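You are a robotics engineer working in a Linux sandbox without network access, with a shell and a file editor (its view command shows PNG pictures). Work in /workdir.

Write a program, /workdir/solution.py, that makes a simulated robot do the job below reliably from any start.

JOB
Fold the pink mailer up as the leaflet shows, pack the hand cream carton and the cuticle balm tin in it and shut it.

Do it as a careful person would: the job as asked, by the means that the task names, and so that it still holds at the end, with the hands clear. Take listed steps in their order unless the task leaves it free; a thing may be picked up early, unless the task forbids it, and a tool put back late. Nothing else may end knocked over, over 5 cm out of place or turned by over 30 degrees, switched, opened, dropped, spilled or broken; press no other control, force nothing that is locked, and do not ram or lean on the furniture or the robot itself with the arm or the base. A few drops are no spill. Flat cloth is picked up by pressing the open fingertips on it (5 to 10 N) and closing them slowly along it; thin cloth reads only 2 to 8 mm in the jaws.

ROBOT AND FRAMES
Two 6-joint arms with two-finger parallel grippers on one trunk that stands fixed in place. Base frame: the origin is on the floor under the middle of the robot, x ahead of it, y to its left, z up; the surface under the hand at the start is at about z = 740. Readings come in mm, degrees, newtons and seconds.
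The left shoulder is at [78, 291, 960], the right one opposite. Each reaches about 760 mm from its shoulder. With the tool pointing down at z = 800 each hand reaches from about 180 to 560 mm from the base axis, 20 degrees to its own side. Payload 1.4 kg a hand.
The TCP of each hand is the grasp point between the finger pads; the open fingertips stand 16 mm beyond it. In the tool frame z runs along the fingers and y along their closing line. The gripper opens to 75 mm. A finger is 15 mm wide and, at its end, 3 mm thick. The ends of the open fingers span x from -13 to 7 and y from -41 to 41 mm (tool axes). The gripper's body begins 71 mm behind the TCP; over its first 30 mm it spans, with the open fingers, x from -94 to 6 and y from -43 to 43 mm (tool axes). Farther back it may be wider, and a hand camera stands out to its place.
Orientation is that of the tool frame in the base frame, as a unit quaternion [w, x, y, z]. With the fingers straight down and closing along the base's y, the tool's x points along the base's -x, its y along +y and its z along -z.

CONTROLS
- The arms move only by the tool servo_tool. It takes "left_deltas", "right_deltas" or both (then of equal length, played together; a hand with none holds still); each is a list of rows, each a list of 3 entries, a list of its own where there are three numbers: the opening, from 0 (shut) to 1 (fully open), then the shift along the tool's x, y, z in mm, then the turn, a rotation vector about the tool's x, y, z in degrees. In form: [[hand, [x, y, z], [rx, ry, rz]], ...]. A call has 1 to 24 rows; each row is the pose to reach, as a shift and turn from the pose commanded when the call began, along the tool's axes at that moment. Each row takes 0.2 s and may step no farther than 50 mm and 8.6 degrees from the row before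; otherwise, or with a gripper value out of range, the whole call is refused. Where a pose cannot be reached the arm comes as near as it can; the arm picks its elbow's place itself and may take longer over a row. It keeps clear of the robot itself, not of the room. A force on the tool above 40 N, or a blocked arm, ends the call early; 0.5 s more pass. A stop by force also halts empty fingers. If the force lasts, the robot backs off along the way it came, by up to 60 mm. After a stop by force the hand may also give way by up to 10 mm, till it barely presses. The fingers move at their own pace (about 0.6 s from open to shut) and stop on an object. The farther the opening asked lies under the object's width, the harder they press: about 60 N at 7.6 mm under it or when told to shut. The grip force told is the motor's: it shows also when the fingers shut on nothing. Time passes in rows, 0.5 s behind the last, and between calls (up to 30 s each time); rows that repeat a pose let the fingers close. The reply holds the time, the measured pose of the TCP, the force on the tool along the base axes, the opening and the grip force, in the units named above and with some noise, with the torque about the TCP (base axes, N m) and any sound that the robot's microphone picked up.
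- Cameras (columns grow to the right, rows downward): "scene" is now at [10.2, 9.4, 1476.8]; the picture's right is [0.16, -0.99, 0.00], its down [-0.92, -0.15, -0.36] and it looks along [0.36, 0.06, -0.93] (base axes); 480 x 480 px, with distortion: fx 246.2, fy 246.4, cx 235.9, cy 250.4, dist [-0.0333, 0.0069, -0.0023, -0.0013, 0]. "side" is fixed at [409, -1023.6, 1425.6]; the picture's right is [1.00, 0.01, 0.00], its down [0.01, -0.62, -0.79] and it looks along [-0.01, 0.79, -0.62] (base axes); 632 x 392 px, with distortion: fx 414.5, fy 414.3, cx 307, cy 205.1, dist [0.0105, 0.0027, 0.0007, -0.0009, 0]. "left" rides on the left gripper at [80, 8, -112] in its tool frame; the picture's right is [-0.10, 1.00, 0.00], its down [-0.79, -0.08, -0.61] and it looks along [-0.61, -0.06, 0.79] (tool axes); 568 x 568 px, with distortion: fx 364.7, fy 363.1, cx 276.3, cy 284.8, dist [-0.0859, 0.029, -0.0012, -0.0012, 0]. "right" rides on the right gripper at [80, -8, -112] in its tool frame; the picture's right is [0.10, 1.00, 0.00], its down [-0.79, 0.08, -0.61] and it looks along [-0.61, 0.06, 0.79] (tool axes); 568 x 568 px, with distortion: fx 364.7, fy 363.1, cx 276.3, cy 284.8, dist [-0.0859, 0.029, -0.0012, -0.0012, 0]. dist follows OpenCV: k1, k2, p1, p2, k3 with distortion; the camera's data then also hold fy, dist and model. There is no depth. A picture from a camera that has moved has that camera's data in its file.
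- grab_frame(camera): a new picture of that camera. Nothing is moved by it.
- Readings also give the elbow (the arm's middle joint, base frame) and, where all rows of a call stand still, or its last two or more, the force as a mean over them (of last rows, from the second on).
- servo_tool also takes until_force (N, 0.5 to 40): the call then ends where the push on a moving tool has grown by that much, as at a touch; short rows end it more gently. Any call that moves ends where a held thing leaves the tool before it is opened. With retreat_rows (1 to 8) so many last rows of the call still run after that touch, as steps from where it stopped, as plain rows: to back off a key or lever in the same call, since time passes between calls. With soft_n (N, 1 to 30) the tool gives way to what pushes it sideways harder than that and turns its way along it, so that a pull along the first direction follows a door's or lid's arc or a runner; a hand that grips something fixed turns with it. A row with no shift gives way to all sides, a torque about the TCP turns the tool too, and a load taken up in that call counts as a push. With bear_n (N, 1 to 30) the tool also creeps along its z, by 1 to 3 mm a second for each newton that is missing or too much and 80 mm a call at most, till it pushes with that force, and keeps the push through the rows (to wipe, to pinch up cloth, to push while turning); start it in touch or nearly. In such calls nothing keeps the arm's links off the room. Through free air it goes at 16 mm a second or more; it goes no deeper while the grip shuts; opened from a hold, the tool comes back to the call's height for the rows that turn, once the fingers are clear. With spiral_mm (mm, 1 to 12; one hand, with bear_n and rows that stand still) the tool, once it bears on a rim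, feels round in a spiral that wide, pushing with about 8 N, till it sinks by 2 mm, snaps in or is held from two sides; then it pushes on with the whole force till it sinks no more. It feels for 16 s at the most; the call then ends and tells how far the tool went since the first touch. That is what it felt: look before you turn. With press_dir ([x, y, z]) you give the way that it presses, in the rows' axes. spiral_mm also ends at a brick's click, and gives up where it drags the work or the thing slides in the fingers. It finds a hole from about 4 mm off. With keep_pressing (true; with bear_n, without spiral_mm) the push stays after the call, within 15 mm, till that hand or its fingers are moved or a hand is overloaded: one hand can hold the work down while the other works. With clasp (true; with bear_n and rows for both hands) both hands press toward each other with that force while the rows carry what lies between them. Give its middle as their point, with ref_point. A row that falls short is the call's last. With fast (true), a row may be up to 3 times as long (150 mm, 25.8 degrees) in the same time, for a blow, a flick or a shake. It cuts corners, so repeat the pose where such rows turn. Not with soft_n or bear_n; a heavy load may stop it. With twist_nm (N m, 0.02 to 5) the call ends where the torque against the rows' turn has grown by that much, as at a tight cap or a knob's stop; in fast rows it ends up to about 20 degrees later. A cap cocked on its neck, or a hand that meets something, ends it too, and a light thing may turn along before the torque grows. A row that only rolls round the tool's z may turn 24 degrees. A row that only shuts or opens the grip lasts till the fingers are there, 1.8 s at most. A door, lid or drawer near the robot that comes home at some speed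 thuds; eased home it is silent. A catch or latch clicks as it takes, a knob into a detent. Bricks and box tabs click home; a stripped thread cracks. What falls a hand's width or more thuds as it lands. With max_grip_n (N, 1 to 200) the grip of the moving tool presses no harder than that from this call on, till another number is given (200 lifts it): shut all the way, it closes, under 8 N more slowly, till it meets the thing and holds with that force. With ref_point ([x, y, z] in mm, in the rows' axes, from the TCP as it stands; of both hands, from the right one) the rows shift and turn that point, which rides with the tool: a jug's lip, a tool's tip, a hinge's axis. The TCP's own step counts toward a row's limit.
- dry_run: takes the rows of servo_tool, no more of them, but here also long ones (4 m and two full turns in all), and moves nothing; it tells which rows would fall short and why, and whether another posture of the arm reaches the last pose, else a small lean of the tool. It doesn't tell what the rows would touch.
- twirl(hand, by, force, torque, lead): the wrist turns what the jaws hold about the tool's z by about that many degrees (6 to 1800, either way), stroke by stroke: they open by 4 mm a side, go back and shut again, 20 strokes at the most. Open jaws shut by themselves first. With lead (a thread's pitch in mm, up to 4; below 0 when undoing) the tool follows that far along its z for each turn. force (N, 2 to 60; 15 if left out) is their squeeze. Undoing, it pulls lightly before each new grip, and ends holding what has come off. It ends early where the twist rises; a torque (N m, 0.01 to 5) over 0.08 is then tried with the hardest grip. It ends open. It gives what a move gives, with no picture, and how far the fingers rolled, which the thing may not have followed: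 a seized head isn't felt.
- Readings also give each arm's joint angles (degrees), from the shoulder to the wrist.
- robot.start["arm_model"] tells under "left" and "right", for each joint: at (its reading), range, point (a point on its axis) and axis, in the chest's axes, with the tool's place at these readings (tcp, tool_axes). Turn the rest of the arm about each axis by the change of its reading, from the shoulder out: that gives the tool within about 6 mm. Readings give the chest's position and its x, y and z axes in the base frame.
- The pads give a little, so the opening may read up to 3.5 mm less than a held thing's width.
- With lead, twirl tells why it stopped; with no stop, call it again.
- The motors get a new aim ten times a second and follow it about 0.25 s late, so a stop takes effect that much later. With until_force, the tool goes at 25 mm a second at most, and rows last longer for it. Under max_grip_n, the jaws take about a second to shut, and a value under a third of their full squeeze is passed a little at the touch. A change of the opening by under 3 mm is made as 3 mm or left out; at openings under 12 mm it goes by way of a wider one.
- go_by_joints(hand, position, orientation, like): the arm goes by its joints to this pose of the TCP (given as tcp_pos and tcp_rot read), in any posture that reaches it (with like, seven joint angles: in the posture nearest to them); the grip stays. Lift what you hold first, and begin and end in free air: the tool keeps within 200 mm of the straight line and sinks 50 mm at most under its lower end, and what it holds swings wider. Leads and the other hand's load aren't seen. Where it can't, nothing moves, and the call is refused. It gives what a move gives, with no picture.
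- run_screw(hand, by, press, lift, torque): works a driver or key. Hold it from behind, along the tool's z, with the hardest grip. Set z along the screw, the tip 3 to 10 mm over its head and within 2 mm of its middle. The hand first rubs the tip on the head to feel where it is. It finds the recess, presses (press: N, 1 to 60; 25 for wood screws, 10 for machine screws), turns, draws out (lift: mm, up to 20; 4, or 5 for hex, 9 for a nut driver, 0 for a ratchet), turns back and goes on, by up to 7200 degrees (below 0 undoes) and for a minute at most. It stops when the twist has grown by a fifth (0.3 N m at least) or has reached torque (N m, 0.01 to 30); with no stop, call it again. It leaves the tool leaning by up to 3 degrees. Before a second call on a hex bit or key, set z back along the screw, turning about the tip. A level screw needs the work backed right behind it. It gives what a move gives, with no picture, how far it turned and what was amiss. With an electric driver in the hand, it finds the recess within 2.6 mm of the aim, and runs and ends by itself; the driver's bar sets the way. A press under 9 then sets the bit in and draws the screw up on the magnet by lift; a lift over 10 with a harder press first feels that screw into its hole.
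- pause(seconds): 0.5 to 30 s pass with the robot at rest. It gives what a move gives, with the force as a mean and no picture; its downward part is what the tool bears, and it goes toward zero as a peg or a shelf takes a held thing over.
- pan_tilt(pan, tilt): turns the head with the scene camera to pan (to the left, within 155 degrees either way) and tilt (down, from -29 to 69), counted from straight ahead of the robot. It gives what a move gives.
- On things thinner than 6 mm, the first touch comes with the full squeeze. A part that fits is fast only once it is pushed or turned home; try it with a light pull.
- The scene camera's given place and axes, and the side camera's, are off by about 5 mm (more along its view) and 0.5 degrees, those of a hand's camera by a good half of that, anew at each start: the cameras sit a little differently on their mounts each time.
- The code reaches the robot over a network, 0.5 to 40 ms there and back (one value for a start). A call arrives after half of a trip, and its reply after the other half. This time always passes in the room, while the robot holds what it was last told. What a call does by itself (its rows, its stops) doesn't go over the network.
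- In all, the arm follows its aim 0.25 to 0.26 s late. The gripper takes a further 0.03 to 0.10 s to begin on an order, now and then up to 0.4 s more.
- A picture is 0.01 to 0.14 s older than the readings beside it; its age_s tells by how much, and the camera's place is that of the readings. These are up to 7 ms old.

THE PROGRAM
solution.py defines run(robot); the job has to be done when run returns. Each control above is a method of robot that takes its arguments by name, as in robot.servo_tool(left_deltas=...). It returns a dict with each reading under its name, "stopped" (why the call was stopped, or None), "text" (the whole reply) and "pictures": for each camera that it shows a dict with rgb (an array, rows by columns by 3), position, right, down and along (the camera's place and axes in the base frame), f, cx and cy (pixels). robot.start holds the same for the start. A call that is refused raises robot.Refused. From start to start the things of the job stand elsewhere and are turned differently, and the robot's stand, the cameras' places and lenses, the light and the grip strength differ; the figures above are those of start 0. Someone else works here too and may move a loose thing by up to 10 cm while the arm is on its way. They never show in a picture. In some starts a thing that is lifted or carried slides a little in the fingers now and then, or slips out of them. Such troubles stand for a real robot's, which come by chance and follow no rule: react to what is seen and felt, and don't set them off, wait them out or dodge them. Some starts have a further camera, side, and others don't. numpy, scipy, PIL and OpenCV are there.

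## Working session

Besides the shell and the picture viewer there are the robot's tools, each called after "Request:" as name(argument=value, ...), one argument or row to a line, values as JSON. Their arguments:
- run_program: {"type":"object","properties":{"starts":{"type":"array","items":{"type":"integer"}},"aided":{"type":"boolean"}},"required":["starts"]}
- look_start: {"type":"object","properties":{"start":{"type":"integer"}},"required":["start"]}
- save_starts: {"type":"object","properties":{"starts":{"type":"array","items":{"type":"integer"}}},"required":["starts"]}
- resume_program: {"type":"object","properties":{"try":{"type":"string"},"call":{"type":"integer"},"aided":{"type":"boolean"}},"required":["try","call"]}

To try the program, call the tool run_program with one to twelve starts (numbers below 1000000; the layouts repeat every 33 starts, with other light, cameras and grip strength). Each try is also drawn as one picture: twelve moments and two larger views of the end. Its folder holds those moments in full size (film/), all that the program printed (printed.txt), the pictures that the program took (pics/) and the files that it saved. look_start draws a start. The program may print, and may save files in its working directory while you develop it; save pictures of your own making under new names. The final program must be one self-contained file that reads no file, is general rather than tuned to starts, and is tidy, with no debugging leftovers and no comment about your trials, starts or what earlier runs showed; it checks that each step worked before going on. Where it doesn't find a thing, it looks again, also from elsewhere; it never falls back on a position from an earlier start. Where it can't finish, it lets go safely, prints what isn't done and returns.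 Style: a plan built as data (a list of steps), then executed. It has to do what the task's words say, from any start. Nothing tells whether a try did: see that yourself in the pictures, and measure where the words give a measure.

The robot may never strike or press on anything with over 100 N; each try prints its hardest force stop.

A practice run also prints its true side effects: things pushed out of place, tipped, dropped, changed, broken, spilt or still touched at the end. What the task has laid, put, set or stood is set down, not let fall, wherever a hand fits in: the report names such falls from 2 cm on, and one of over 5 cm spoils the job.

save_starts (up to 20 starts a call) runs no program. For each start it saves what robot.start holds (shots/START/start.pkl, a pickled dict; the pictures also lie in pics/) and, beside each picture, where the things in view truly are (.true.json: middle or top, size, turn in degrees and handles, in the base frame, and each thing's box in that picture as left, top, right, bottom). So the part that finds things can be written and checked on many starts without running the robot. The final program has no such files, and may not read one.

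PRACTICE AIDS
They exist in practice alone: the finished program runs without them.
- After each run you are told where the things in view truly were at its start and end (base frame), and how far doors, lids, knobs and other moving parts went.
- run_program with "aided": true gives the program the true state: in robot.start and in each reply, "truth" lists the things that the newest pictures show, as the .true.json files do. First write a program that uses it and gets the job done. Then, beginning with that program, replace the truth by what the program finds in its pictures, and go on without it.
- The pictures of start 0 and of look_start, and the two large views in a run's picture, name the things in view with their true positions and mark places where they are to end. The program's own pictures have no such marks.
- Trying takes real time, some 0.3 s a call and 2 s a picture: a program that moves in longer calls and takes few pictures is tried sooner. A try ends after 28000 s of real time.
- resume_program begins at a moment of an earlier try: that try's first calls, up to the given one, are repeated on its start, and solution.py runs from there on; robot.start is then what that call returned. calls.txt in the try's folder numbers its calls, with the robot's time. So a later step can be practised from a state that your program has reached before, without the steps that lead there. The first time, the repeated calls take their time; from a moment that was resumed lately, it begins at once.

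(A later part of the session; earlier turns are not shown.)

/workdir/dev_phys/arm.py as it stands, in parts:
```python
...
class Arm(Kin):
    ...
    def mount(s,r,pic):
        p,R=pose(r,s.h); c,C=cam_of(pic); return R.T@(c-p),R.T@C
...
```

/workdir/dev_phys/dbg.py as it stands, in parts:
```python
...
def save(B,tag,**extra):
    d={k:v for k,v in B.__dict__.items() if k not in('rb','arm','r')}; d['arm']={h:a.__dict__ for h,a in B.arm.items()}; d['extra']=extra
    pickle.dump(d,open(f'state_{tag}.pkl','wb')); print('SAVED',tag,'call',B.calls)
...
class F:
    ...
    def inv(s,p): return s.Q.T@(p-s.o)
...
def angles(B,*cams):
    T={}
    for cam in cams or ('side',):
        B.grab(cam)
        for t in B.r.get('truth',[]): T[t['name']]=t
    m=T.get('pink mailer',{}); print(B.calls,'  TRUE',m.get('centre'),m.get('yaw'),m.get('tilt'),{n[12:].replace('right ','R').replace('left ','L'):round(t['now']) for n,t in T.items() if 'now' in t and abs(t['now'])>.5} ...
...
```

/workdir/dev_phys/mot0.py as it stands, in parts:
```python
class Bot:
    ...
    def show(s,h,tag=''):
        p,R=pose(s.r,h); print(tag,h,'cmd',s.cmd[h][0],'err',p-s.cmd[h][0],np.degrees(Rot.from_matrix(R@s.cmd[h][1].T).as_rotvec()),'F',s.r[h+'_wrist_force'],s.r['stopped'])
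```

```bash
mkdir -p /workdir/src; cd /workdir/src; cat > a_geometry.py <<'E'
"""Fold the pink mailer, pack the hand cream carton and the cuticle balm tin in it, and shut it.

Lengths are in mm, angles in degrees and forces in N. The mailer's own axes are u (to the right, seen from its
front), v (towards the lid) and z (up from the table). The mailer is tracked as rigid panels joined by creases.
PLAN, at the end of this file, lists the steps, each with a test; the first step whose test fails is done next.
"""
import re
from collections import Counter, namedtuple

import cv2
import numpy as np
from scipy.spatial.transform import Rotation

# ======================================================================================================= geometry

TABLE = 740.0
UP = np.array([0.0, 0.0, 1.0])


class Trouble(Exception):
    """A step cannot go on as it was planned."""


def sin(angle):
    return np.sin(np.radians(angle))


def cos(angle):
    return np.cos(np.radians(angle))


def wrap(angle):
    return (angle + 180) % 360 - 180


def length(v):
    return float(np.linalg.norm(v))


def unit(v):
    return np.asarray(v, float) / length(v)


def bearing(v):
    return np.degrees(np.arctan2(v[1], v[0]))


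def heading(angle):
    return np.array([cos(angle), sin(angle), 0.0])


def skew(a):
    return np.array([[0, -a[2], a[1]], [a[2], 0, -a[0]], [-a[1], a[0], 0]])


def turn(axis, angle):
    k = skew(axis)
    return np.eye(3) + sin(angle) * k + (1 - cos(angle)) * k @ k


def from_rotvec(v):
    return Rotation.from_rotvec(v).as_matrix()


def to_rotvec(matrix):
    return Rotation.from_matrix(matrix).as_rotvec()


def angle_between(a, b):
    return np.degrees(length(to_rotvec(a.T @ b)))


def nearest_rotation(matrix):
    u, _, v = np.linalg.svd(matrix)
    return u @ v


def tool_axes(z, x):
    """The tool's axes with the fingers along z and the camera as nearly towards x as can be."""
    z = unit(z)
    x = unit(x - z * np.dot(x, z))
    return np.c_[x, np.cross(z, x), z]


class Frame:
    """Axes that stand on the table."""

    def __init__(self, origin, axes):
        self.origin, self.axes = origin, axes

    def point(self, *p):
        return self.origin + self.axes @ p

    def vector(self, *v):
        return self.axes @ v

    def local(self, p):
        return (p - self.origin) @ self.axes

    def tool(self, z, x):
        return tool_axes(self.axes @ z, self.axes @ x)


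def frame_at(pose):
    return Frame(np.array([pose[0], pose[1], TABLE]), turn(UP, pose[2]))


E
cat > b_arms.py <<'E'
# =========================================================================================================== arms

HANDS = ('left', 'right')
OTHER = {'left': 'right', 'right': 'left'}
SIDE = {'left': -1, 'right': 1}                     # the sign of u on a hand's side, with the lid away from the robot
JOINTS = [0, 1, 3, 4, 5, 6]                         # of the seven readings, those that move
TIP = np.array([0, 0, 16.0])                        # from the TCP to the fingertips
STIFFNESS = np.array([80, 80, 80, 10, 10, 10.0])    # N m per radian
FRICTION = np.array([.24, .8, .5, .35, .42, .42])   # how far a joint trails its command
TRAIL = FRICTION + [.12, 0, 0, 0, 0, 0]             # the same, with the play of the first joint
BIAS = np.array([0, 0, -.1, 0, 0, 0])
LEVER = 300.0                                       # turns of a camera are counted in mm at this distance

# What calibration finds: joint offsets, sag per N m, play, base shift, base tilt, camera shift, camera turn.
CAL_MEAN = np.r_[np.zeros(6), 0, .04, .06, .27, .27, 0, .12, .05, .05, .22, .15, .05, 0, 0, 0, 0, -.5, 0, np.zeros(6)]
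CAL_SIGMA = np.r_[.8, .6, .6, 1.5, 1.5, 1.5, 1e-3, .03, .05, .15, .15, 1e-3, .07, .05, .05, .15, .15, .15,
                  1.5, 1.5, 1.5, .3, .7, .05, 3.5, 2.5, 4, .3, .3, .3]


def read_pose(readings, hand):
    w, x, y, z = readings[hand + '_tcp_rot']
    return np.array(readings[hand + '_tcp_pos']), Rotation.from_quat([x, y, z, w]).as_matrix()


def read_camera(picture):
    return np.array(picture['position']), nearest_rotation(np.c_[picture['right'], picture['down'], picture['along']])


class Arm:
    """One arm's kinematics: as its motors read them, and as they truly are."""

    def __init__(self, start, hand):
        model, chest, axes = start['arm_model'][hand], np.array(start['chest position']), np.array(start['chest axes'])
        self.at, self.range = np.array(model['at'])[JOINTS], np.array(model['range'])[JOINTS]
        self.points = np.array(model['point'])[JOINTS] @ axes + chest
        self.axes = np.array([unit(a) for a in np.array(model['axis'])[JOINTS]]) @ axes
        self.tcp, self.tool = model['tcp'] @ axes + chest, nearest_rotation((model['tool_axes'] @ axes).T)
        self.foot = self.points[0] * [1, 1, 0]
        self.cal = CAL_MEAN.copy()

    def chain(self, q):
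        """The TCP, the tool's axes, and each joint's point and axis."""
        rot, shift, points, axes = np.eye(3), np.zeros(3), [], []
        for point, axis, angle in zip(self.points, self.axes, q - self.at):
            points.append(rot @ point + shift)
            axes.append(rot @ axis)
            rot = rot @ turn(axis, angle)
            shift = points[-1] - rot @ point
        return rot @ self.tcp + shift, rot @ self.tool, np.array(points), np.array(axes)

    def pose(self, q):
        return self.chain(q)[:2]

    def clip(self, q, margin=.5):
        return np.clip(q, self.range[:, 0] + margin, self.range[:, 1] - margin)

    def inverse(self, tcp, tool, q, margin=0):
        for _ in range(40):
            p, rot, points, axes = self.chain(q)
            error = np.r_[tcp - p, 150 * to_rotvec(tool @ rot.T)]
            if length(error) < .05:
                break
            jac = np.r_[np.cross(axes, p - points).T, 150 * axes.T]
            step = np.degrees(np.linalg.solve(jac.T @ jac + 30 * np.eye(6), jac.T @ error))
            q = self.clip(q + step * min(1, 25 / np.abs(step).max()), margin)
        return q, length(error)

    def gravity(self, q):
        """The torque of the arm's own weight on each joint."""
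        p, rot, points, axes = self.chain(q)
        centres = np.array([points[1:3].mean(0), points[2:4].mean(0), points[4], points[5], p + rot @ [-40, 0, -90]])
        masses, torque = np.array([1.3, 1.0, .45, .4, .7]), np.zeros(6)
        for j in range(1, 6):
            moment = masses[j - 1:] @ (centres[j - 1:] - points[j])
            torque[j] = 9.81e-3 * (moment[0] * axes[j, 1] - moment[1] * axes[j, 0])
        return torque

    def true_chain(self, q, lag=0):
        """As chain, with offsets, sag and play; lag tells on which side of its play the first joint rests."""
        load, cal = self.gravity(q), self.cal
        play = np.r_[-lag, np.tanh(load[1:] / .1)]
        p, rot, points, axes = self.chain(q + cal[:6] + cal[6:12] * load + cal[12:18] * play)
        tilt, base = from_rotvec(np.radians(cal[21:24])), self.points[0]
        shift = base + cal[18:21] - tilt @ base
        return tilt @ p + shift, tilt @ rot, points @ tilt.T + shift, axes @ tilt.T, load, play

    def solve(self, tip, tool, q=None):
        """The readings at which the fingertips truly have this pose, or None."""
        if q is None:
            q = np.array([-bearing(tip - self.foot), 45, 75, 45, 90, 0.0])
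        tcp = tip - tool @ TIP
        q, error = self.inverse(tcp, tool, q)
        for _ in range(2):
            (p, rot), (true_p, true_rot) = self.pose(q), self.true_chain(q)[:2]
            q, error = self.inverse(tcp + p - true_p, tool @ true_rot.T @ rot, q, 1.5)
        return q if error < 1 else None

    def give(self, q, push):
        """How far the soft joints give way under a force and torque at the fingertips."""
        p, rot, points, axes = self.chain(q)
        return np.degrees(np.c_[np.cross(axes, p + rot @ TIP - points) / 1000, axes] @ push / STIFFNESS)

    def camera(self, q, lag, mount):
        """The true place of the hand's camera, and how it changes with the calibration."""
        p, rot, points, axes, load, play = self.true_chain(q, lag)
        at = p + rot @ (mount[0] + self.cal[24:27])
        look = rot @ from_rotvec(np.radians(self.cal[27:30])) @ mount[1]
        degree, zero = np.pi / 180, np.zeros((3, 3))
        joints = np.r_[np.cross(axes, at - points).T, LEVER * axes.T] * degree
        tilt = np.r_[-skew(at - self.points[0]), LEVER * np.eye(3)] * degree
        return (at, look), np.c_[joints, joints * load, joints * play, np.r_[np.eye(3), zero], tilt,
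                                 np.r_[rot, zero], np.r_[zero, LEVER * degree * rot]]

    def reach(self, p):
        return length((p - self.foot)[:2])

    def outward(self, p):
        return unit((p - self.foot) * [1, 1, 0])

    def radial(self, p, lean=None):
        """The tool at p with its camera towards the arm's foot and its tip leaning outwards."""
        lean = max(0, (self.reach(p) - 375) / 5) if lean is None else lean
        return tool_axes(self.outward(p) * sin(lean) - UP * cos(lean), -self.outward(p))

    def eased(self, p, tool):
        """The tool, leaned outwards as far as the wrist needs at p."""
        for lean in range(0, 70, 3):
            leaned = turn(np.cross(self.outward(p), UP), lean) @ tool
            q = self.solve(p, leaned)
            if q is not None and q[3] < 82:
                return leaned
        return tool


E
cat > c_motion.py <<'E'
# ========================================================================================================= motion

# A waypoint of the fingertips. What is left out stays as it is. push is the force (and torque) that the hand is to
# exert there, rows the least number of rows to take, and free makes the arm go there by its joints.
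Way = namedtuple('Way', 'tip tool width push rows free', defaults=(None, None, None, None, 1, False))
NO_PUSH = np.zeros(3)

# Points round the hand, from the fingertips in the tool's axes: camera, rails and wrist.
HAND_HULL = np.array([[80 + x, y, z - 128] for x in (-20, 20) for y in (-20, 20) for z in (-20, 20)]
                     + [[x, y, z] for x in (-94, 6) for y in (-50, 50) for z in (-80, -110)]
                     + [[x, y, -210] for x in (-84, -4) for y in (-40, 40)] + [[0, 0, 0]], float)
WRIST = np.array([-44, 0, -160.0])


def clear_of_plate(tip, tool):
    """Whether the hand keeps off the plate that the arms stand on."""
    hull = tip + HAND_HULL @ tool.T
    return not ((hull[:, 0] < 168) & (hull[:, 2] < 852)).any()


class Bot:
    """Moves the fingertips along waypoints, making up for the joints' softness and friction."""

    def __init__(self, robot):
        self.robot, self.readings = robot, dict(robot.start)
        self.arm = {hand: Arm(robot.start, hand) for hand in HANDS}
        self.width = {hand: min(75, self.opening(hand)) for hand in HANDS}
        self.sent, self.sent_q, self.aim, self.aim_q, self.loaded_q, self.push, self.sense = ({} for _ in range(7))
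        self.clicks, self.carrying = 0, False
        self.restart()

    def restart(self):
        """Take the measured poses as the commanded ones, as the robot does after a stop."""
        for hand in HANDS:
            self.sent[hand] = read_pose(self.readings, hand)
            self.sent_q[hand] = self.aim_q[hand] = self.loaded_q[hand] = self.joints(hand)
            self.aim[hand], self.push[hand], self.sense[hand] = self.tip(hand), np.zeros(6), np.zeros(6)

    def call(self, control, **arguments):
        try:
            reply = getattr(self.robot, control)(**arguments)
        except self.robot.Refused as refusal:
            raise Trouble(f'{control} was refused: {refusal}')
        self.readings.update(reply)
        self.clicks += reply['text'].count('click')
        return reply

    def wait(self, seconds):
        self.call('pause', seconds=seconds)

    def opening(self, hand):
        return self.readings[hand + '_gripper_width']

    def joints(self, hand):
        """The joint angles, made finer than their readings by the TCP's pose."""
        rough = np.array(self.readings[hand + '_joint angles'])[JOINTS]
        return self.arm[hand].inverse(*read_pose(self.readings, hand), rough, margin=-5)[0]

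    def posture(self, hand):
        q = self.joints(hand)
        return q, np.clip((self.sent_q[hand] - q)[0] / .15, -1, 1)

    def tip(self, hand):
        p, tool = self.arm[hand].true_chain(*self.posture(hand))[:2]
        return p + tool @ TIP, tool

    def via(self, hand, tip, tool, width=None):
        """A waypoint in free air, where the tool may lean as the wrist needs."""
        return Way(tip, self.arm[hand].eased(tip, tool), width, NO_PUSH, free=True)

    def move(self, paths, step=30, grip=None):
        """Follow a list of waypoints with each hand named, side by side, in rows of at most `step` mm."""
        saved = [dict(d) for d in (self.aim, self.aim_q, self.loaded_q, self.push, self.sense, self.width)]
        rows = {hand: [] for hand in paths}
        try:
            for k in range(max(map(len, paths.values()))):
                ways = {hand: self.completed(hand, path[k] if k < len(path) else Way()) for hand, path in paths.items()}
                count = max(self.rows_needed(hand, way, step) for hand, way in ways.items())
                for hand, way in ways.items():
                    rows[hand] += self.rows_to(hand, way, count)
        except Trouble:
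            self.aim, self.aim_q, self.loaded_q, self.push, self.sense, self.width = saved
            raise
        self.send(rows, **({} if grip is None else {'max_grip_n': grip}))

    def completed(self, hand, way):
        now = (*self.aim[hand], self.width[hand], self.push[hand])
        tip, tool, width, push = (old if new is None else new for old, new in zip(now, way))
        return way._replace(tip=tip, tool=tool, width=width, push=np.r_[push, np.zeros(6 - len(push))])

    def rows_needed(self, hand, way, step):
        tip, tool = self.aim[hand]
        motion = max(length(way.tip - tip) / step, angle_between(tool, way.tool) / min(6, step / 3))
        return max(way.rows, int(np.ceil(motion + length((way.push - self.push[hand])[:3]) / 5 - 1e-6)))

    def rows_to(self, hand, way, count):
        arm, rows = self.arm[hand], []
        (tip, tool), first, width, push = self.aim[hand], self.aim_q[hand], self.width[hand], self.push[hand]
        last = arm.solve(way.tip, way.tool) if way.free else first
        for t in np.arange(1, count + 1) / count:
            aim = tip + (way.tip - tip) * t, tool @ from_rotvec(t * to_rotvec(tool.T @ way.tool))
            q = None if last is None else first + (last - first) * t if way.free else arm.solve(*aim, self.aim_q[hand])
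            if q is None:
                raise Trouble(f'the {hand} hand cannot reach {way.tip.round()}')
            self.width[hand], self.push[hand] = width + (way.width - width) * t, push + (way.push - push) * t
            loaded = q + arm.give(q, self.push[hand])
            self.sense[hand] = np.clip(self.sense[hand] + (loaded - self.loaded_q[hand]) / .25, -1, 1)
            self.aim[hand], self.aim_q[hand], self.loaded_q[hand] = aim, q, loaded
            rows.append((arm.clip(loaded + BIAS + TRAIL * self.sense[hand]), self.width[hand]))
        return rows

    def within_limits(self, rows):
        """The rows, split where they step farther than servo_tool allows."""
        out, last = {hand: [] for hand in rows}, dict(self.sent_q)
        for row in zip(*rows.values()):
            ends = [(self.arm[hand].pose(last[hand]), self.arm[hand].pose(q)) for hand, (q, _) in zip(rows, row)]
            parts = 1 + int(max(max(length(a[0] - b[0]) / 46, angle_between(a[1], b[1]) / 8) for a, b in ends))
            for hand, (q, width) in zip(rows, row):
                out[hand] += [(last[hand] + (q - last[hand]) * k / parts, width) for k in range(1, parts + 1)]
                last[hand] = q
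        return out

    def send(self, rows, **options):
        """Send rows of (joint angles, opening). A grip that only eases off a flap does not end the move."""
        while any(rows.values()):
            rows, deltas = self.within_limits(rows), {}
            for hand in rows:
                tcp, tool = self.sent[hand]
                deltas[hand + '_deltas'] = []
                for q, width in rows[hand][:24]:
                    p, rot = self.arm[hand].pose(q)
                    self.sent[hand], self.sent_q[hand] = (p, rot), q
                    deltas[hand + '_deltas'].append([float(np.clip(width / 75, 0, 1)), ((p - tcp) @ tool).tolist(),
                                                     np.degrees(to_rotvec(tool.T @ rot)).tolist()])
            reply, done = self.call('servo_tool', **deltas, **options), 24
            if reply['stopped'] and (self.carrying or 'left the tool' not in reply['stopped']):
                self.restart()
                raise Trouble(reply['stopped'])
            if reply['stopped']:
                count, row = max(map(len, rows.values())), re.search(r'in row (\d+)', reply['text'])
                rows = {hand: rows.get(hand) or [(self.sent_q[hand], self.width[hand])] * count for hand in HANDS}
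                done = min(count, int(row.group(1)) if row else 24) - 1
                for hand in HANDS:
                    self.sent[hand], self.sent_q[hand] = read_pose(self.readings, hand), self.joints(hand)
            rows = {hand: hand_rows[max(0, done):] for hand, hand_rows in rows.items()}

    def settle(self, hand):
        """Nudge the joints that friction has left short of their aim."""
        for _ in range(4):
            if length(self.tip(hand)[0] - self.aim[hand][0]) < 1.2:
                return
            q, lag = self.posture(hand)
            error, pull = self.aim_q[hand] - q, self.sent_q[hand] - q - BIAS
            error[0] += lag * self.arm[hand].cal[12]
            lead = np.where(error * pull > 0, np.maximum(np.abs(pull), .7 * FRICTION), .8 * FRICTION) * np.sign(error)
            off = np.abs(error) > [.08, .1, .12, .2, .2, .4]
            self.sense[hand] = np.where(off, np.sign(error), self.sense[hand])
            self.send({hand: [(np.where(off, q + error + lead + BIAS, self.sent_q[hand]), self.width[hand])]})


E
cat > d_mailer.py <<'E'
# ========================================================================================================= mailer

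CARD = 3.0
WALL, LID, SIDE_WALL, RIDGE, FRONT = 56.5, 109.5, 93.3, 163.1, -56.5
TUCK = 229.2

Panel = namedtuple('Panel', 'parent hinge outward outline')


def arc(u, v, radius, first, last):
    return [(u + radius * cos(a), v + radius * sin(a)) for a in np.linspace(first, last, 4)]


def mirrored(half):
    return half + [(-u, v) for u, v in half[::-1]]


def blank_panels():
    """The panels of the flat blank, each after the one that it hangs on."""
    panels = {
        'floor': Panel(None, None, None, mirrored([(SIDE_WALL, -WALL), (SIDE_WALL, WALL)])),
        'front': Panel('floor', (0, -WALL), (0, -1), mirrored(arc(0, -119, 10, 75, 0) + [(90, -119), (90, -WALL)])),
        'back': Panel('floor', (0, WALL), (0, 1), mirrored([(90, WALL), (90, TUCK - LID)])),
        'lid': Panel('back', (0, TUCK - LID), (0, 1), mirrored([(82, TUCK - LID), (82, TUCK)])),
        'tuck': Panel('lid', (0, TUCK), (0, 1), mirrored([(78, TUCK)] + arc(58, 265, 20, 0, 90)))}
    ear = [(90, 117), (118, 115.3), (142, 101.7), (142, 63.5), (138.5, 60), (90, 60)]
    wing = [(82, 121.5), (90, 122.5), (100, 126.2), (114.2, 137), (125.7, 151.2), (136, 169.5), (136, 203), (82, 221)]
    for hand, k in SIDE.items():
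        for name, parent, outline in (
                ('front ear', 'front', [(u, -v) for u, v in ear]), ('back ear', 'back', ear), ('wing', 'lid', wing),
                ('outer', 'floor', [(SIDE_WALL, -58), (156.3, -58), (156.3, 58), (SIDE_WALL, 58)]),
                ('top', f'{hand} outer', [(156.3, -54), (RIDGE, -54), (RIDGE, 54), (156.3, 54)]),
                ('inner', f'{hand} top', [(RIDGE, -54), (223, -51.5), (223, 51.5), (RIDGE, 54)])):
            panels[f'{hand} {name}'] = Panel(parent, (k * outline[0][0], 0), (k, 0), [(k * u, v) for u, v in outline])
    return {name: panel._replace(outline=np.array(panel.outline, float)) for name, panel in panels.items()}


PANELS = blank_panels()
CREASES = list(PANELS)[1:]
SLOT = {name: 3 + i for i, name in enumerate(CREASES)}      # a state is the floor's x, y and turn, then the creases


def changed(state, angles):
    state = state.copy()
    for name, angle in angles.items():
        state[SLOT[name]] = angle
    return state


def panel_frames(state):
    """Where each panel is: a frame that takes its points from the flat blank into the room."""
    frames = {'floor': frame_at(state)}
    for name in CREASES:
        panel = PANELS[name]
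        parent, hinge = frames[panel.parent], np.array([*panel.hinge, CARD / 2])
        fold = turn([panel.outward[1], -panel.outward[0], 0], state[SLOT[name]])
        frames[name] = Frame(parent.point(*(hinge - fold @ hinge)), parent.axes @ fold)
    return frames


def panel_corners(state, z=CARD / 2):
    return [frame.origin + np.c_[panel.outline, np.full(len(panel.outline), z)] @ frame.axes.T
            for panel, frame in zip(PANELS.values(), panel_frames(state).values())]


def rim_samples():
    """Points along the panels' edges: u, v, the outward normal, the panel, and whether the edge is a cut one."""
    samples = []
    for index, (name, panel) in enumerate(PANELS.items()):
        hinges = [p for p in PANELS.values() if p.parent and (p is panel or p.parent == name)]
        ring = panel.outline if cv2.contourArea(np.float32(panel.outline), True) > 0 else panel.outline[::-1]
        for a, b in zip(ring, np.roll(ring, -1, 0)):
            span, along = length(b - a) - 5, unit(b - a)
            cut = all(abs(np.dot((a + b) / 2 - p.hinge, p.outward)) > .5 for p in hinges)
            for s in np.linspace(0, span, int(span / 5) + 1) if span >= 1 else []:
                u, v = a + along * (s + 2.5)
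                if not (abs(u) > 222 and 14 < abs(v) < 44):     # the tabs
                    samples.append([u, v, along[1], -along[0], index, cut])
    return np.array(samples)


RIM = rim_samples()


def placed(frames, points, index):
    """Points of the flat blank, each on the panel of that index, in the room."""
    axes, origins = np.array([f.axes for f in frames.values()]), np.array([f.origin for f in frames.values()])
    return np.einsum('nij,nj->ni', axes[index], points) + origins[index]


def first_hit(frames, origin, rays, skip):
    """How far along each ray the first panel lies, leaving out the panel of index skip."""
    nearest = np.full(len(rays), np.inf)
    for index, (panel, frame) in enumerate(zip(PANELS.values(), frames.values())):
        start, along = frame.local(origin), rays @ frame.axes
        far = (np.array([[0], [CARD]]) - start[2]) / np.where(np.abs(along[:, 2]) < 1e-9, 1e-9, along[:, 2])
        u, v = ((start[i] + along[:, i] * far)[..., None] for i in (0, 1))
        (u0, v0), (u1, v1) = panel.outline.T, np.roll(panel.outline, -1, 0).T
        crossings = ((v0 > v) != (v1 > v)) & (u < u0 + (v - v0) * (u1 - u0) / (v1 - v0 + 1e-9))
        hit = (crossings.sum(-1) % 2 == 1) & (far > 0) & (skip != index)
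        nearest = np.minimum(nearest, np.where(hit, far, np.inf).min(0))
    return nearest


E
cat > e_vision.py <<'E'
# ========================================================================================================= vision

CELL, MAP_CORNER, MAP_SIZE = 4.0, np.array([0.0, -900.0]), (250, 450)     # a map of the table; its rows run along x
HAND_SLACK, SCENE_SLACK = np.r_[.7, .7, .7, 1, 1, 1], np.r_[1, 1, 1, .5, .5, .5]


def to_cells(p):
    return ((np.asarray(p)[..., :2] - MAP_CORNER) / CELL)[..., ::-1]


def map_points(z=TABLE):
    x, y = np.indices(MAP_SIZE) * CELL + MAP_CORNER[:, None, None]
    return np.stack([x, y, np.full(MAP_SIZE, z)], -1)


def sample(image, pixels, outside=np.nan):
    x, y = np.float32(pixels[..., 0]), np.float32(pixels[..., 1])
    return cv2.remap(image, x, y, cv2.INTER_LINEAR, borderValue=(outside,) * 4)


def nudged(place, by):
    return place[0] + by[:3], from_rotvec(by[3:] / LEVER) @ place[1]


class View:
    """A picture and its camera's place, which may be off by about `slack`."""

    def __init__(self, picture, place, slack):
        self.place, self.slack = place, np.array(slack, float)
        self.focal = np.array([picture['f'], picture.get('fy', picture['f'])])
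        self.centre, self.dist = np.array([picture['cx'], picture['cy']]), np.array(picture.get('dist', [0.0] * 5))
        self.rgb = cv2.GaussianBlur(np.float32(picture['rgb']), (0, 0), .8)
        red, green, blue = np.moveaxis(self.rgb, -1, 0)
        self.light = (red + green + blue) / 3
        self.lit = self.light > .45 * np.percentile(self.light, 85)      # the hands are dark
        pink = (red + blue - 2 * green) / (3 * self.light + 150)
        self.pink = np.float32((pink - np.clip(np.percentile(pink[self.lit], 15) + .005, -.04, .005)) / .1)
        self.card = np.float32(np.where(self.pink > .5, 1, np.where(self.lit, -1, 0)))

    def project(self, points, place=None):
        at, look = place or self.place
        seen = (points - at) @ look
        x, y = (seen[..., i] / np.maximum(seen[..., 2], 1e-3) for i in (0, 1))
        k1, k2, p1, p2, k3 = self.dist
        r2 = np.minimum(x * x + y * y, 3.0)
        gain = 1 + r2 * (k1 + r2 * (k2 + r2 * k3))
        return self.centre + self.focal * np.stack([x * gain + 2 * p1 * x * y + p2 * (r2 + 2 * x * x),
                                                    y * gain + 2 * p2 * x * y + p1 * (r2 + 2 * y * y)], -1)

    def rays(self, pixels, place=None):
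        matrix = np.array([[self.focal[0], 0, self.centre[0]], [0, self.focal[1], self.centre[1]], [0, 0, 1]])
        flat = cv2.undistortPoints(np.reshape(pixels, (-1, 1, 2)).astype(float), matrix, self.dist).reshape(-1, 2)
        return np.c_[flat, np.ones(len(flat))] @ (place or self.place)[1].T

    def shadow(self, points):
        """The places on the table that these points hide."""
        at = self.place[0]
        return at + (points - at) * ((TABLE - at[2]) / np.minimum(points[:, 2:] - at[2], -20))

    def from_above(self, image, z=TABLE):
        return sample(image, self.project(map_points(z)), 0)


def outline_map(view, state):
    """The cells of the table's map that the mailer covers in this view."""
    covered = np.zeros(MAP_SIZE, np.float32)
    for corners in panel_corners(state):
        cv2.fillPoly(covered, [np.int32(to_cells(view.shadow(corners)) * 8)], 1, shift=3)
    return covered


def search_mailer(view, state, turns):
    """The pose, anywhere on the table and turned by one of `turns`, that covers the pink in the view best."""
    seen = view.from_above(view.card)
    for tried in (turns, (-3, 0, 3), (-1.5, 0, 1.5)):
        found = []
        for by in tried:
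            turned = np.r_[state[:2], state[2] + by, state[3:]]
            covered = outline_map(view, turned)
            x, y, w, h = cv2.boundingRect(np.uint8(covered))
            scores = cv2.matchTemplate(np.pad(seen, 30), covered[y:y + h, x:x + w], cv2.TM_CCORR)
            _, score, _, (column, row) = cv2.minMaxLoc(scores)
            turned[:2] += CELL * np.array([row - 30 - y, column - 30 - x])
            found.append((score / covered.sum(), score, turned))
        share, _, state = max(found, key=lambda f: f[1])
    return state, share


Rim = namedtuple('Rim', 'points index normal kind pixels weight', defaults=(None, None))
OUTLINE, CUT, SHADE = range(3)      # an edge shows against the table, as a line of bare card, or as a change of shade


def visible_rim(state, view, place, chosen=RIM):
    """The points of the panels' edges that a view should show."""
    frames, index, (at, look) = panel_frames(state), chosen[:, 4].astype(int), place
    points, normal = np.c_[chosen[:, :2], np.full(len(chosen), CARD / 2)], np.c_[chosen[:, 2:4], np.zeros(len(chosen))]
    where = placed(frames, points, index)
    pixels, depth = view.project(where, place), (where - at) @ look[:, 2]
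    along, out, up = (view.project(placed(frames, points + d, index), place) - pixels
                      for d in (np.cross(UP, normal), normal, UP * CARD))
    scale = np.linalg.norm(along, axis=1)
    across = np.c_[along[:, 1], -along[:, 0]] / (scale[:, None] + 1e-9)
    across *= np.sign((out * across).sum(1))[:, None]
    band = (up * across).sum(1)
    facing = np.sign(((at - where) * (placed(frames, points + UP, index) - where)).sum(1))
    size = np.array(view.light.shape[::-1])
    keep = (depth > 30) & ((pixels > 4) & (pixels < size - 4)).all(1) & (scale * depth / view.focal[0] > .3)
    points, index, across, band, facing, cut, where, pixels, depth = (
        a[keep] for a in (points, index, across, band, facing, chosen[:, 5] > 0, where, pixels, depth))
    if not keep.any():
        return Rim(points, index, across, index)
    rays = np.vstack([where - at] + [view.rays(pixels + across * k, place) for k in (2.5, 6)])
    before, *beside = first_hit(frames, at, rays, np.tile(index, 3)).reshape(3, -1)
    behind = np.minimum(*beside)
    kind = np.where(np.isinf(behind), OUTLINE, np.where(cut & (-band * facing > .7), CUT, SHADE))
    points[:, 2] += np.where(kind == CUT, 0, np.where(cut, facing, np.sign(band))) * CARD / 2
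    keep = (before > 1 - 1 / depth) & (behind > depth + 8)
    return Rim(points[keep], index[keep], across[keep], kind[keep])


def match_rim(state, view, place, reach, chosen=RIM):
    """The visible rim, with the edges that the picture has within `reach` pixels of it."""
    rim = visible_rim(state, view, place, chosen)
    if not len(rim.index):
        return rim._replace(pixels=rim.normal, weight=np.zeros(0))
    pixels = view.project(placed(panel_frames(state), rim.points, rim.index), place)
    steps = np.arange(-reach - 3, reach + 3.1, .5)
    lines = pixels[:, None] + rim.normal[:, None] * steps[None, :, None]
    pink, light, card = (sample(image, lines) for image in (view.pink, view.light, view.card))
    outline = (pink[:, 3:-9] - pink[:, 9:-3]) / .35 * (light[:, 9:-3] > .4 * light[:, 3:-9])
    flanks = np.minimum(pink[:, :-12], pink[:, 12:])
    cut = (flanks - pink[:, 6:-6]) / .12 * (flanks > .5)
    shade = np.abs(light[:, 3:-9] - light[:, 9:-3]) / (2 * light[:, 6:-6] + 1) / .025 * (flanks > .5)
    strength = np.nan_to_num(np.choose(rim.kind[:, None], [outline, cut, shade]))
    steps, rows = steps[6:-6], np.arange(len(pixels))
    best = np.clip((strength * (1 - .4 * (steps / reach) ** 2)).argmax(1), 1, len(steps) - 2)
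    low, peak, high = (strength[rows, best + k] for k in (-1, 0, 1))
    offset = steps[best] + .5 * np.clip(.5 * (low - high) / np.minimum(low - 2 * peak + high, -1e-6), -1, 1)
    hidden = (np.abs(np.nan_to_num(card[:, reach * 2:-reach * 2])) < .5).mean(1) > .4
    weight = np.where(peak > 1, np.array([1, .7, .25])[rim.kind], np.where(hidden, np.nan, 0))
    return rim._replace(pixels=pixels + rim.normal * offset[:, None], weight=weight)


Fit = namedtuple('Fit', 'state places information matched share')


def fit_mailer(state, slack, views, reaches=(14, 9, 5, 3, 3)):
    """Move the mailer (each of its numbers by about `slack`) and the cameras till its edges lie on the pictures'."""
    size = len(state)
    first, slack = np.r_[state, np.zeros(6 * len(views))], np.concatenate([slack] + [view.slack for view in views])
    now, free = first.copy(), np.flatnonzero(slack)

    def places(y):
        return [nudged(view.place, by) for view, by in zip(views, y[size:].reshape(-1, 6))]

    def misses(y, rims):
        frames = panel_frames(y)
        return np.concatenate([((view.project(placed(frames, rim.points, rim.index), place) - rim.pixels)
                                * rim.normal).sum(1) for view, place, rim in zip(views, places(y), rims)])

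    for reach in reaches:
        rims = [match_rim(now, view, place, max(2, round(reach * view.focal[0] / 365)))
                for view, place in zip(views, places(now))]
        miss, found = misses(now, rims), np.concatenate([rim.weight for rim in rims])
        jac = np.array([(misses(now + .01 * np.eye(len(now))[k], rims) - miss) / .01 for k in free]).T
        step = np.zeros(len(free))
        for _ in range(5):
            weight = np.nan_to_num(found) / (1 + ((miss + jac @ step) * 5 / reach) ** 2) / (reach / 2) ** 2
            information = jac.T @ (jac * weight[:, None])
            step = -np.linalg.solve(information + np.diag(slack[free] ** -2),
                                    jac.T @ (weight * miss) + (now - first)[free] / slack[free] ** 2)
        now[free] += step
    good = (found > 0) & (np.abs(miss + jac @ step) < 1.5)
    return Fit(now[:size], places(now), information, int(good.sum()), good.sum() / max(1, np.isfinite(found).sum()))


def carried_by(name):
    """The indices of a panel and of all that hang on it."""
    return [list(PANELS).index(name)] + [i for n, p in PANELS.items() if p.parent == name for i in carried_by(n)]


def search_crease(state, views, name, angles):
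    """Of these angles of a crease, the one that the views bear out best, with a slight liking for the expected one."""
    chosen, scores = RIM[np.isin(RIM[:, 4], carried_by(name))], []
    seen = [view.from_above(view.card) for view in views]
    for angle in angles:
        tried, score = changed(state, {name: angle}), -abs(angle - state[SLOT[name]]) / 30
        for view, card in zip(views, seen):
            rim = match_rim(tried, view, view.place, 3, chosen)
            score += np.nansum(np.where(rim.weight == 0, -.3, rim.weight)) + (outline_map(view, tried) * card).sum() / 8
        scores.append(score)
    return angles[int(np.argmax(scores))]


Sighting = namedtuple('Sighting', 'hand posture mount camera information')


def calibrate_arms(arms, sightings, poses):
    """Fit both arms' calibrations, and the blank's poses, to a list of sightings for each pose."""
    size, poses = len(CAL_MEAN), np.array(poses, float)
    first, total = poses.copy(), 2 * size + poses.size
    for sweep in range(5):
        normal = np.diag(np.r_[CAL_SIGMA, CAL_SIGMA, np.tile([20, 20, 5], len(poses))] ** -2)
        right = -normal @ np.concatenate([arms[hand].cal - CAL_MEAN for hand in HANDS] + [(poses - first).ravel()])
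        for k, group in enumerate(sightings):
            blank, column = frame_at(poses[k]), 2 * size + 3 * k
            for seen in group:
                (at, look), change = arms[seen.hand].camera(*seen.posture, seen.mount)
                error = np.r_[at - blank.point(*seen.camera[0]), LEVER * to_rotvec(look @ (blank.axes @ seen.camera[1]).T)]
                jac, start = np.zeros((6, total)), HANDS.index(seen.hand) * size
                jac[:, start:start + size] = change
                jac[0, column] = jac[1, column + 1] = -1
                jac[:, column + 2] = -np.radians(np.r_[np.cross(UP, blank.vector(*seen.camera[0])), 0, 0, LEVER])
                wobble = change[:, :6] * [.1, .05, .05, .1, .15, .15]
                weight = np.linalg.inv(np.linalg.inv(seen.information + 1e-3 * np.eye(6)) + wobble @ wobble.T + .1 * np.eye(6))
                weight /= 1 + (error @ weight @ error / 20 if sweep > 1 else 0)
                normal += jac.T @ weight @ jac
                right -= jac.T @ weight @ error
        step = np.linalg.solve(normal, right)
        for i, hand in enumerate(HANDS):
            arms[hand].cal = arms[hand].cal + step[i * size:(i + 1) * size]
        poses += step[2 * size:].reshape(-1, 3)
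    return poses


E
cd /workdir; cat > lib.py <<'E'
import glob,json,pickle,time,sys,os
from PIL import Image,ImageDraw
for _f in sorted(glob.glob('/workdir/src/[a-y]_*.py')): exec(compile(open(_f).read(),_f,'exec'))
np.set_printoptions(precision=1,suppress=True,linewidth=170)
def truth(s):
    T={}
    for f in glob.glob(f'/workdir/shots/{s}/pics/*.true.json'):
        for t in json.load(open(f))['things']: T[t['name']]=t
    return T
def start(s): return pickle.load(open(f'/workdir/shots/{s}/start.pkl','rb'))
def true_pose(s): m=truth(s)['pink mailer']; return np.array([*m['centre'][:2],m['yaw']])
def sheet(ims,cols,path='v.png'):
    ims=[Image.fromarray(np.uint8(np.clip(i,0,255))) if isinstance(i,np.ndarray) else i for i in ims]; w=max(i.width for i in ims); h=max(i.height for i in ims)
    S=Image.new('RGB',(w*cols,h*((len(ims)+cols-1)//cols)))
    for k,i in enumerate(ims): S.paste(i,(k%cols*w,k//cols*h))
    S.save(path)
E
cat > /tmp/t.py <<'E'
exec(open('/workdir/lib.py').read())
print(len(RIM)); out=[]
for s in range(33):
    pic=start(s)['pictures']['scene']; v=View(pic,read_camera(pic),SCENE_SLACK); t=time.time()
    x,share=search_mailer(v,np.r_[400,0,0,np.zeros(16)],range(0,360,6)); t1=time.time(); f=fit_mailer(x,np.r_[8,8,3,np.zeros(16)],[v]); d=f.state[:3]-true_pose(s); d[2]=wrap(d[2])
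    out.append(f'{s} {share:.2f} {d} {f.matched} {f.share:.2f}')
print(' | '.join(out),t1-t,time.time()-t1)
E
python3 /tmp/t.py
```

```text
1068
0 0.81 [-0.1 -0.9  0.1] 163 0.93 | 1 0.95 [-4.   4.4  0.7] 271 0.97 | 2 0.76 [2.3 5.9 0.1] 210 0.96 | 3 0.98 [-0.9  0.4  0.4] 272 0.96 | 4 0.88 [ 9.2  3.1 -1. ] 215 0.97 | 5 0.97 [-2.7 -2.9 -0.5] 261 0.96 | 6 0.86 [ 3.   0.1 -0.1] 220 0.95 | 7 0.97 [-10.2  -4.1   0.2] 269 0.96 | 8 0.94 [10.2  7.5  0.5] 273 0.97 | 9 0.80 [  4.1 -12.1  -0.1] 169 0.91 | 10 0.95 [ 4.6  6.  -0.5] 213 0.83 | 11 0.94 [ 1.3  1.8 -0.2] 254 0.97 | 12 0.95 [-5.2  4.3  0.3] 256 0.98 | 13 0.81 [-6.4  2.8  0.2] 185 0.97 | 14 0.89 [3.7 5.5 0.1] 212 0.93 | 15 0.89 [-4.9  0.7  0.1] 213 0.96 | 16 0.97 [-1.2  9.9  0.4] 270 0.98 | 17 0.94 [-2.5 -0.6  0.6] 256 0.94 | 18 0.94 [1.8 7.2 1.5] 257 0.96 | 19 0.87 [-3.7 -0.   0.2] 211 0.93 | 20 0.96 [ 0.2 -9.3  0.4] 273 0.96 | 21 0.90 [-0.2  0.4  0.3] 227 0.92 | 22 0.84 [-2.5  8.8  0.6] 225 0.94 | 23 0.97 [ 1.  10.   0.2] 268 0.97 | 24 0.96 [-1.8  8.9 -0.4] 267 0.96 | 25 0.87 [-6.7  2.4  0.1] 221 0.95 | 26 0.93 [-3.6  2.9 -0.1] 271 0.97 | 27 0.98 [ 2.8  1.5 -0.2] 266 0.97 | 28 0.89 [-1.3  1.  -0.1] 232 0.93 | 29 0.83 [15.9 -2.9  0.3] 217 0.96 | 30 0.97 [ 4.4 -0.1 -0. ] 263 0.97 | 31 0.95 [5.3 5.8 0. ] 270 0.97 | 32 0.98 [ 1.2  2.1 -0.6] 268 0.96 0.1927940845489502 0.08482003211975098
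```

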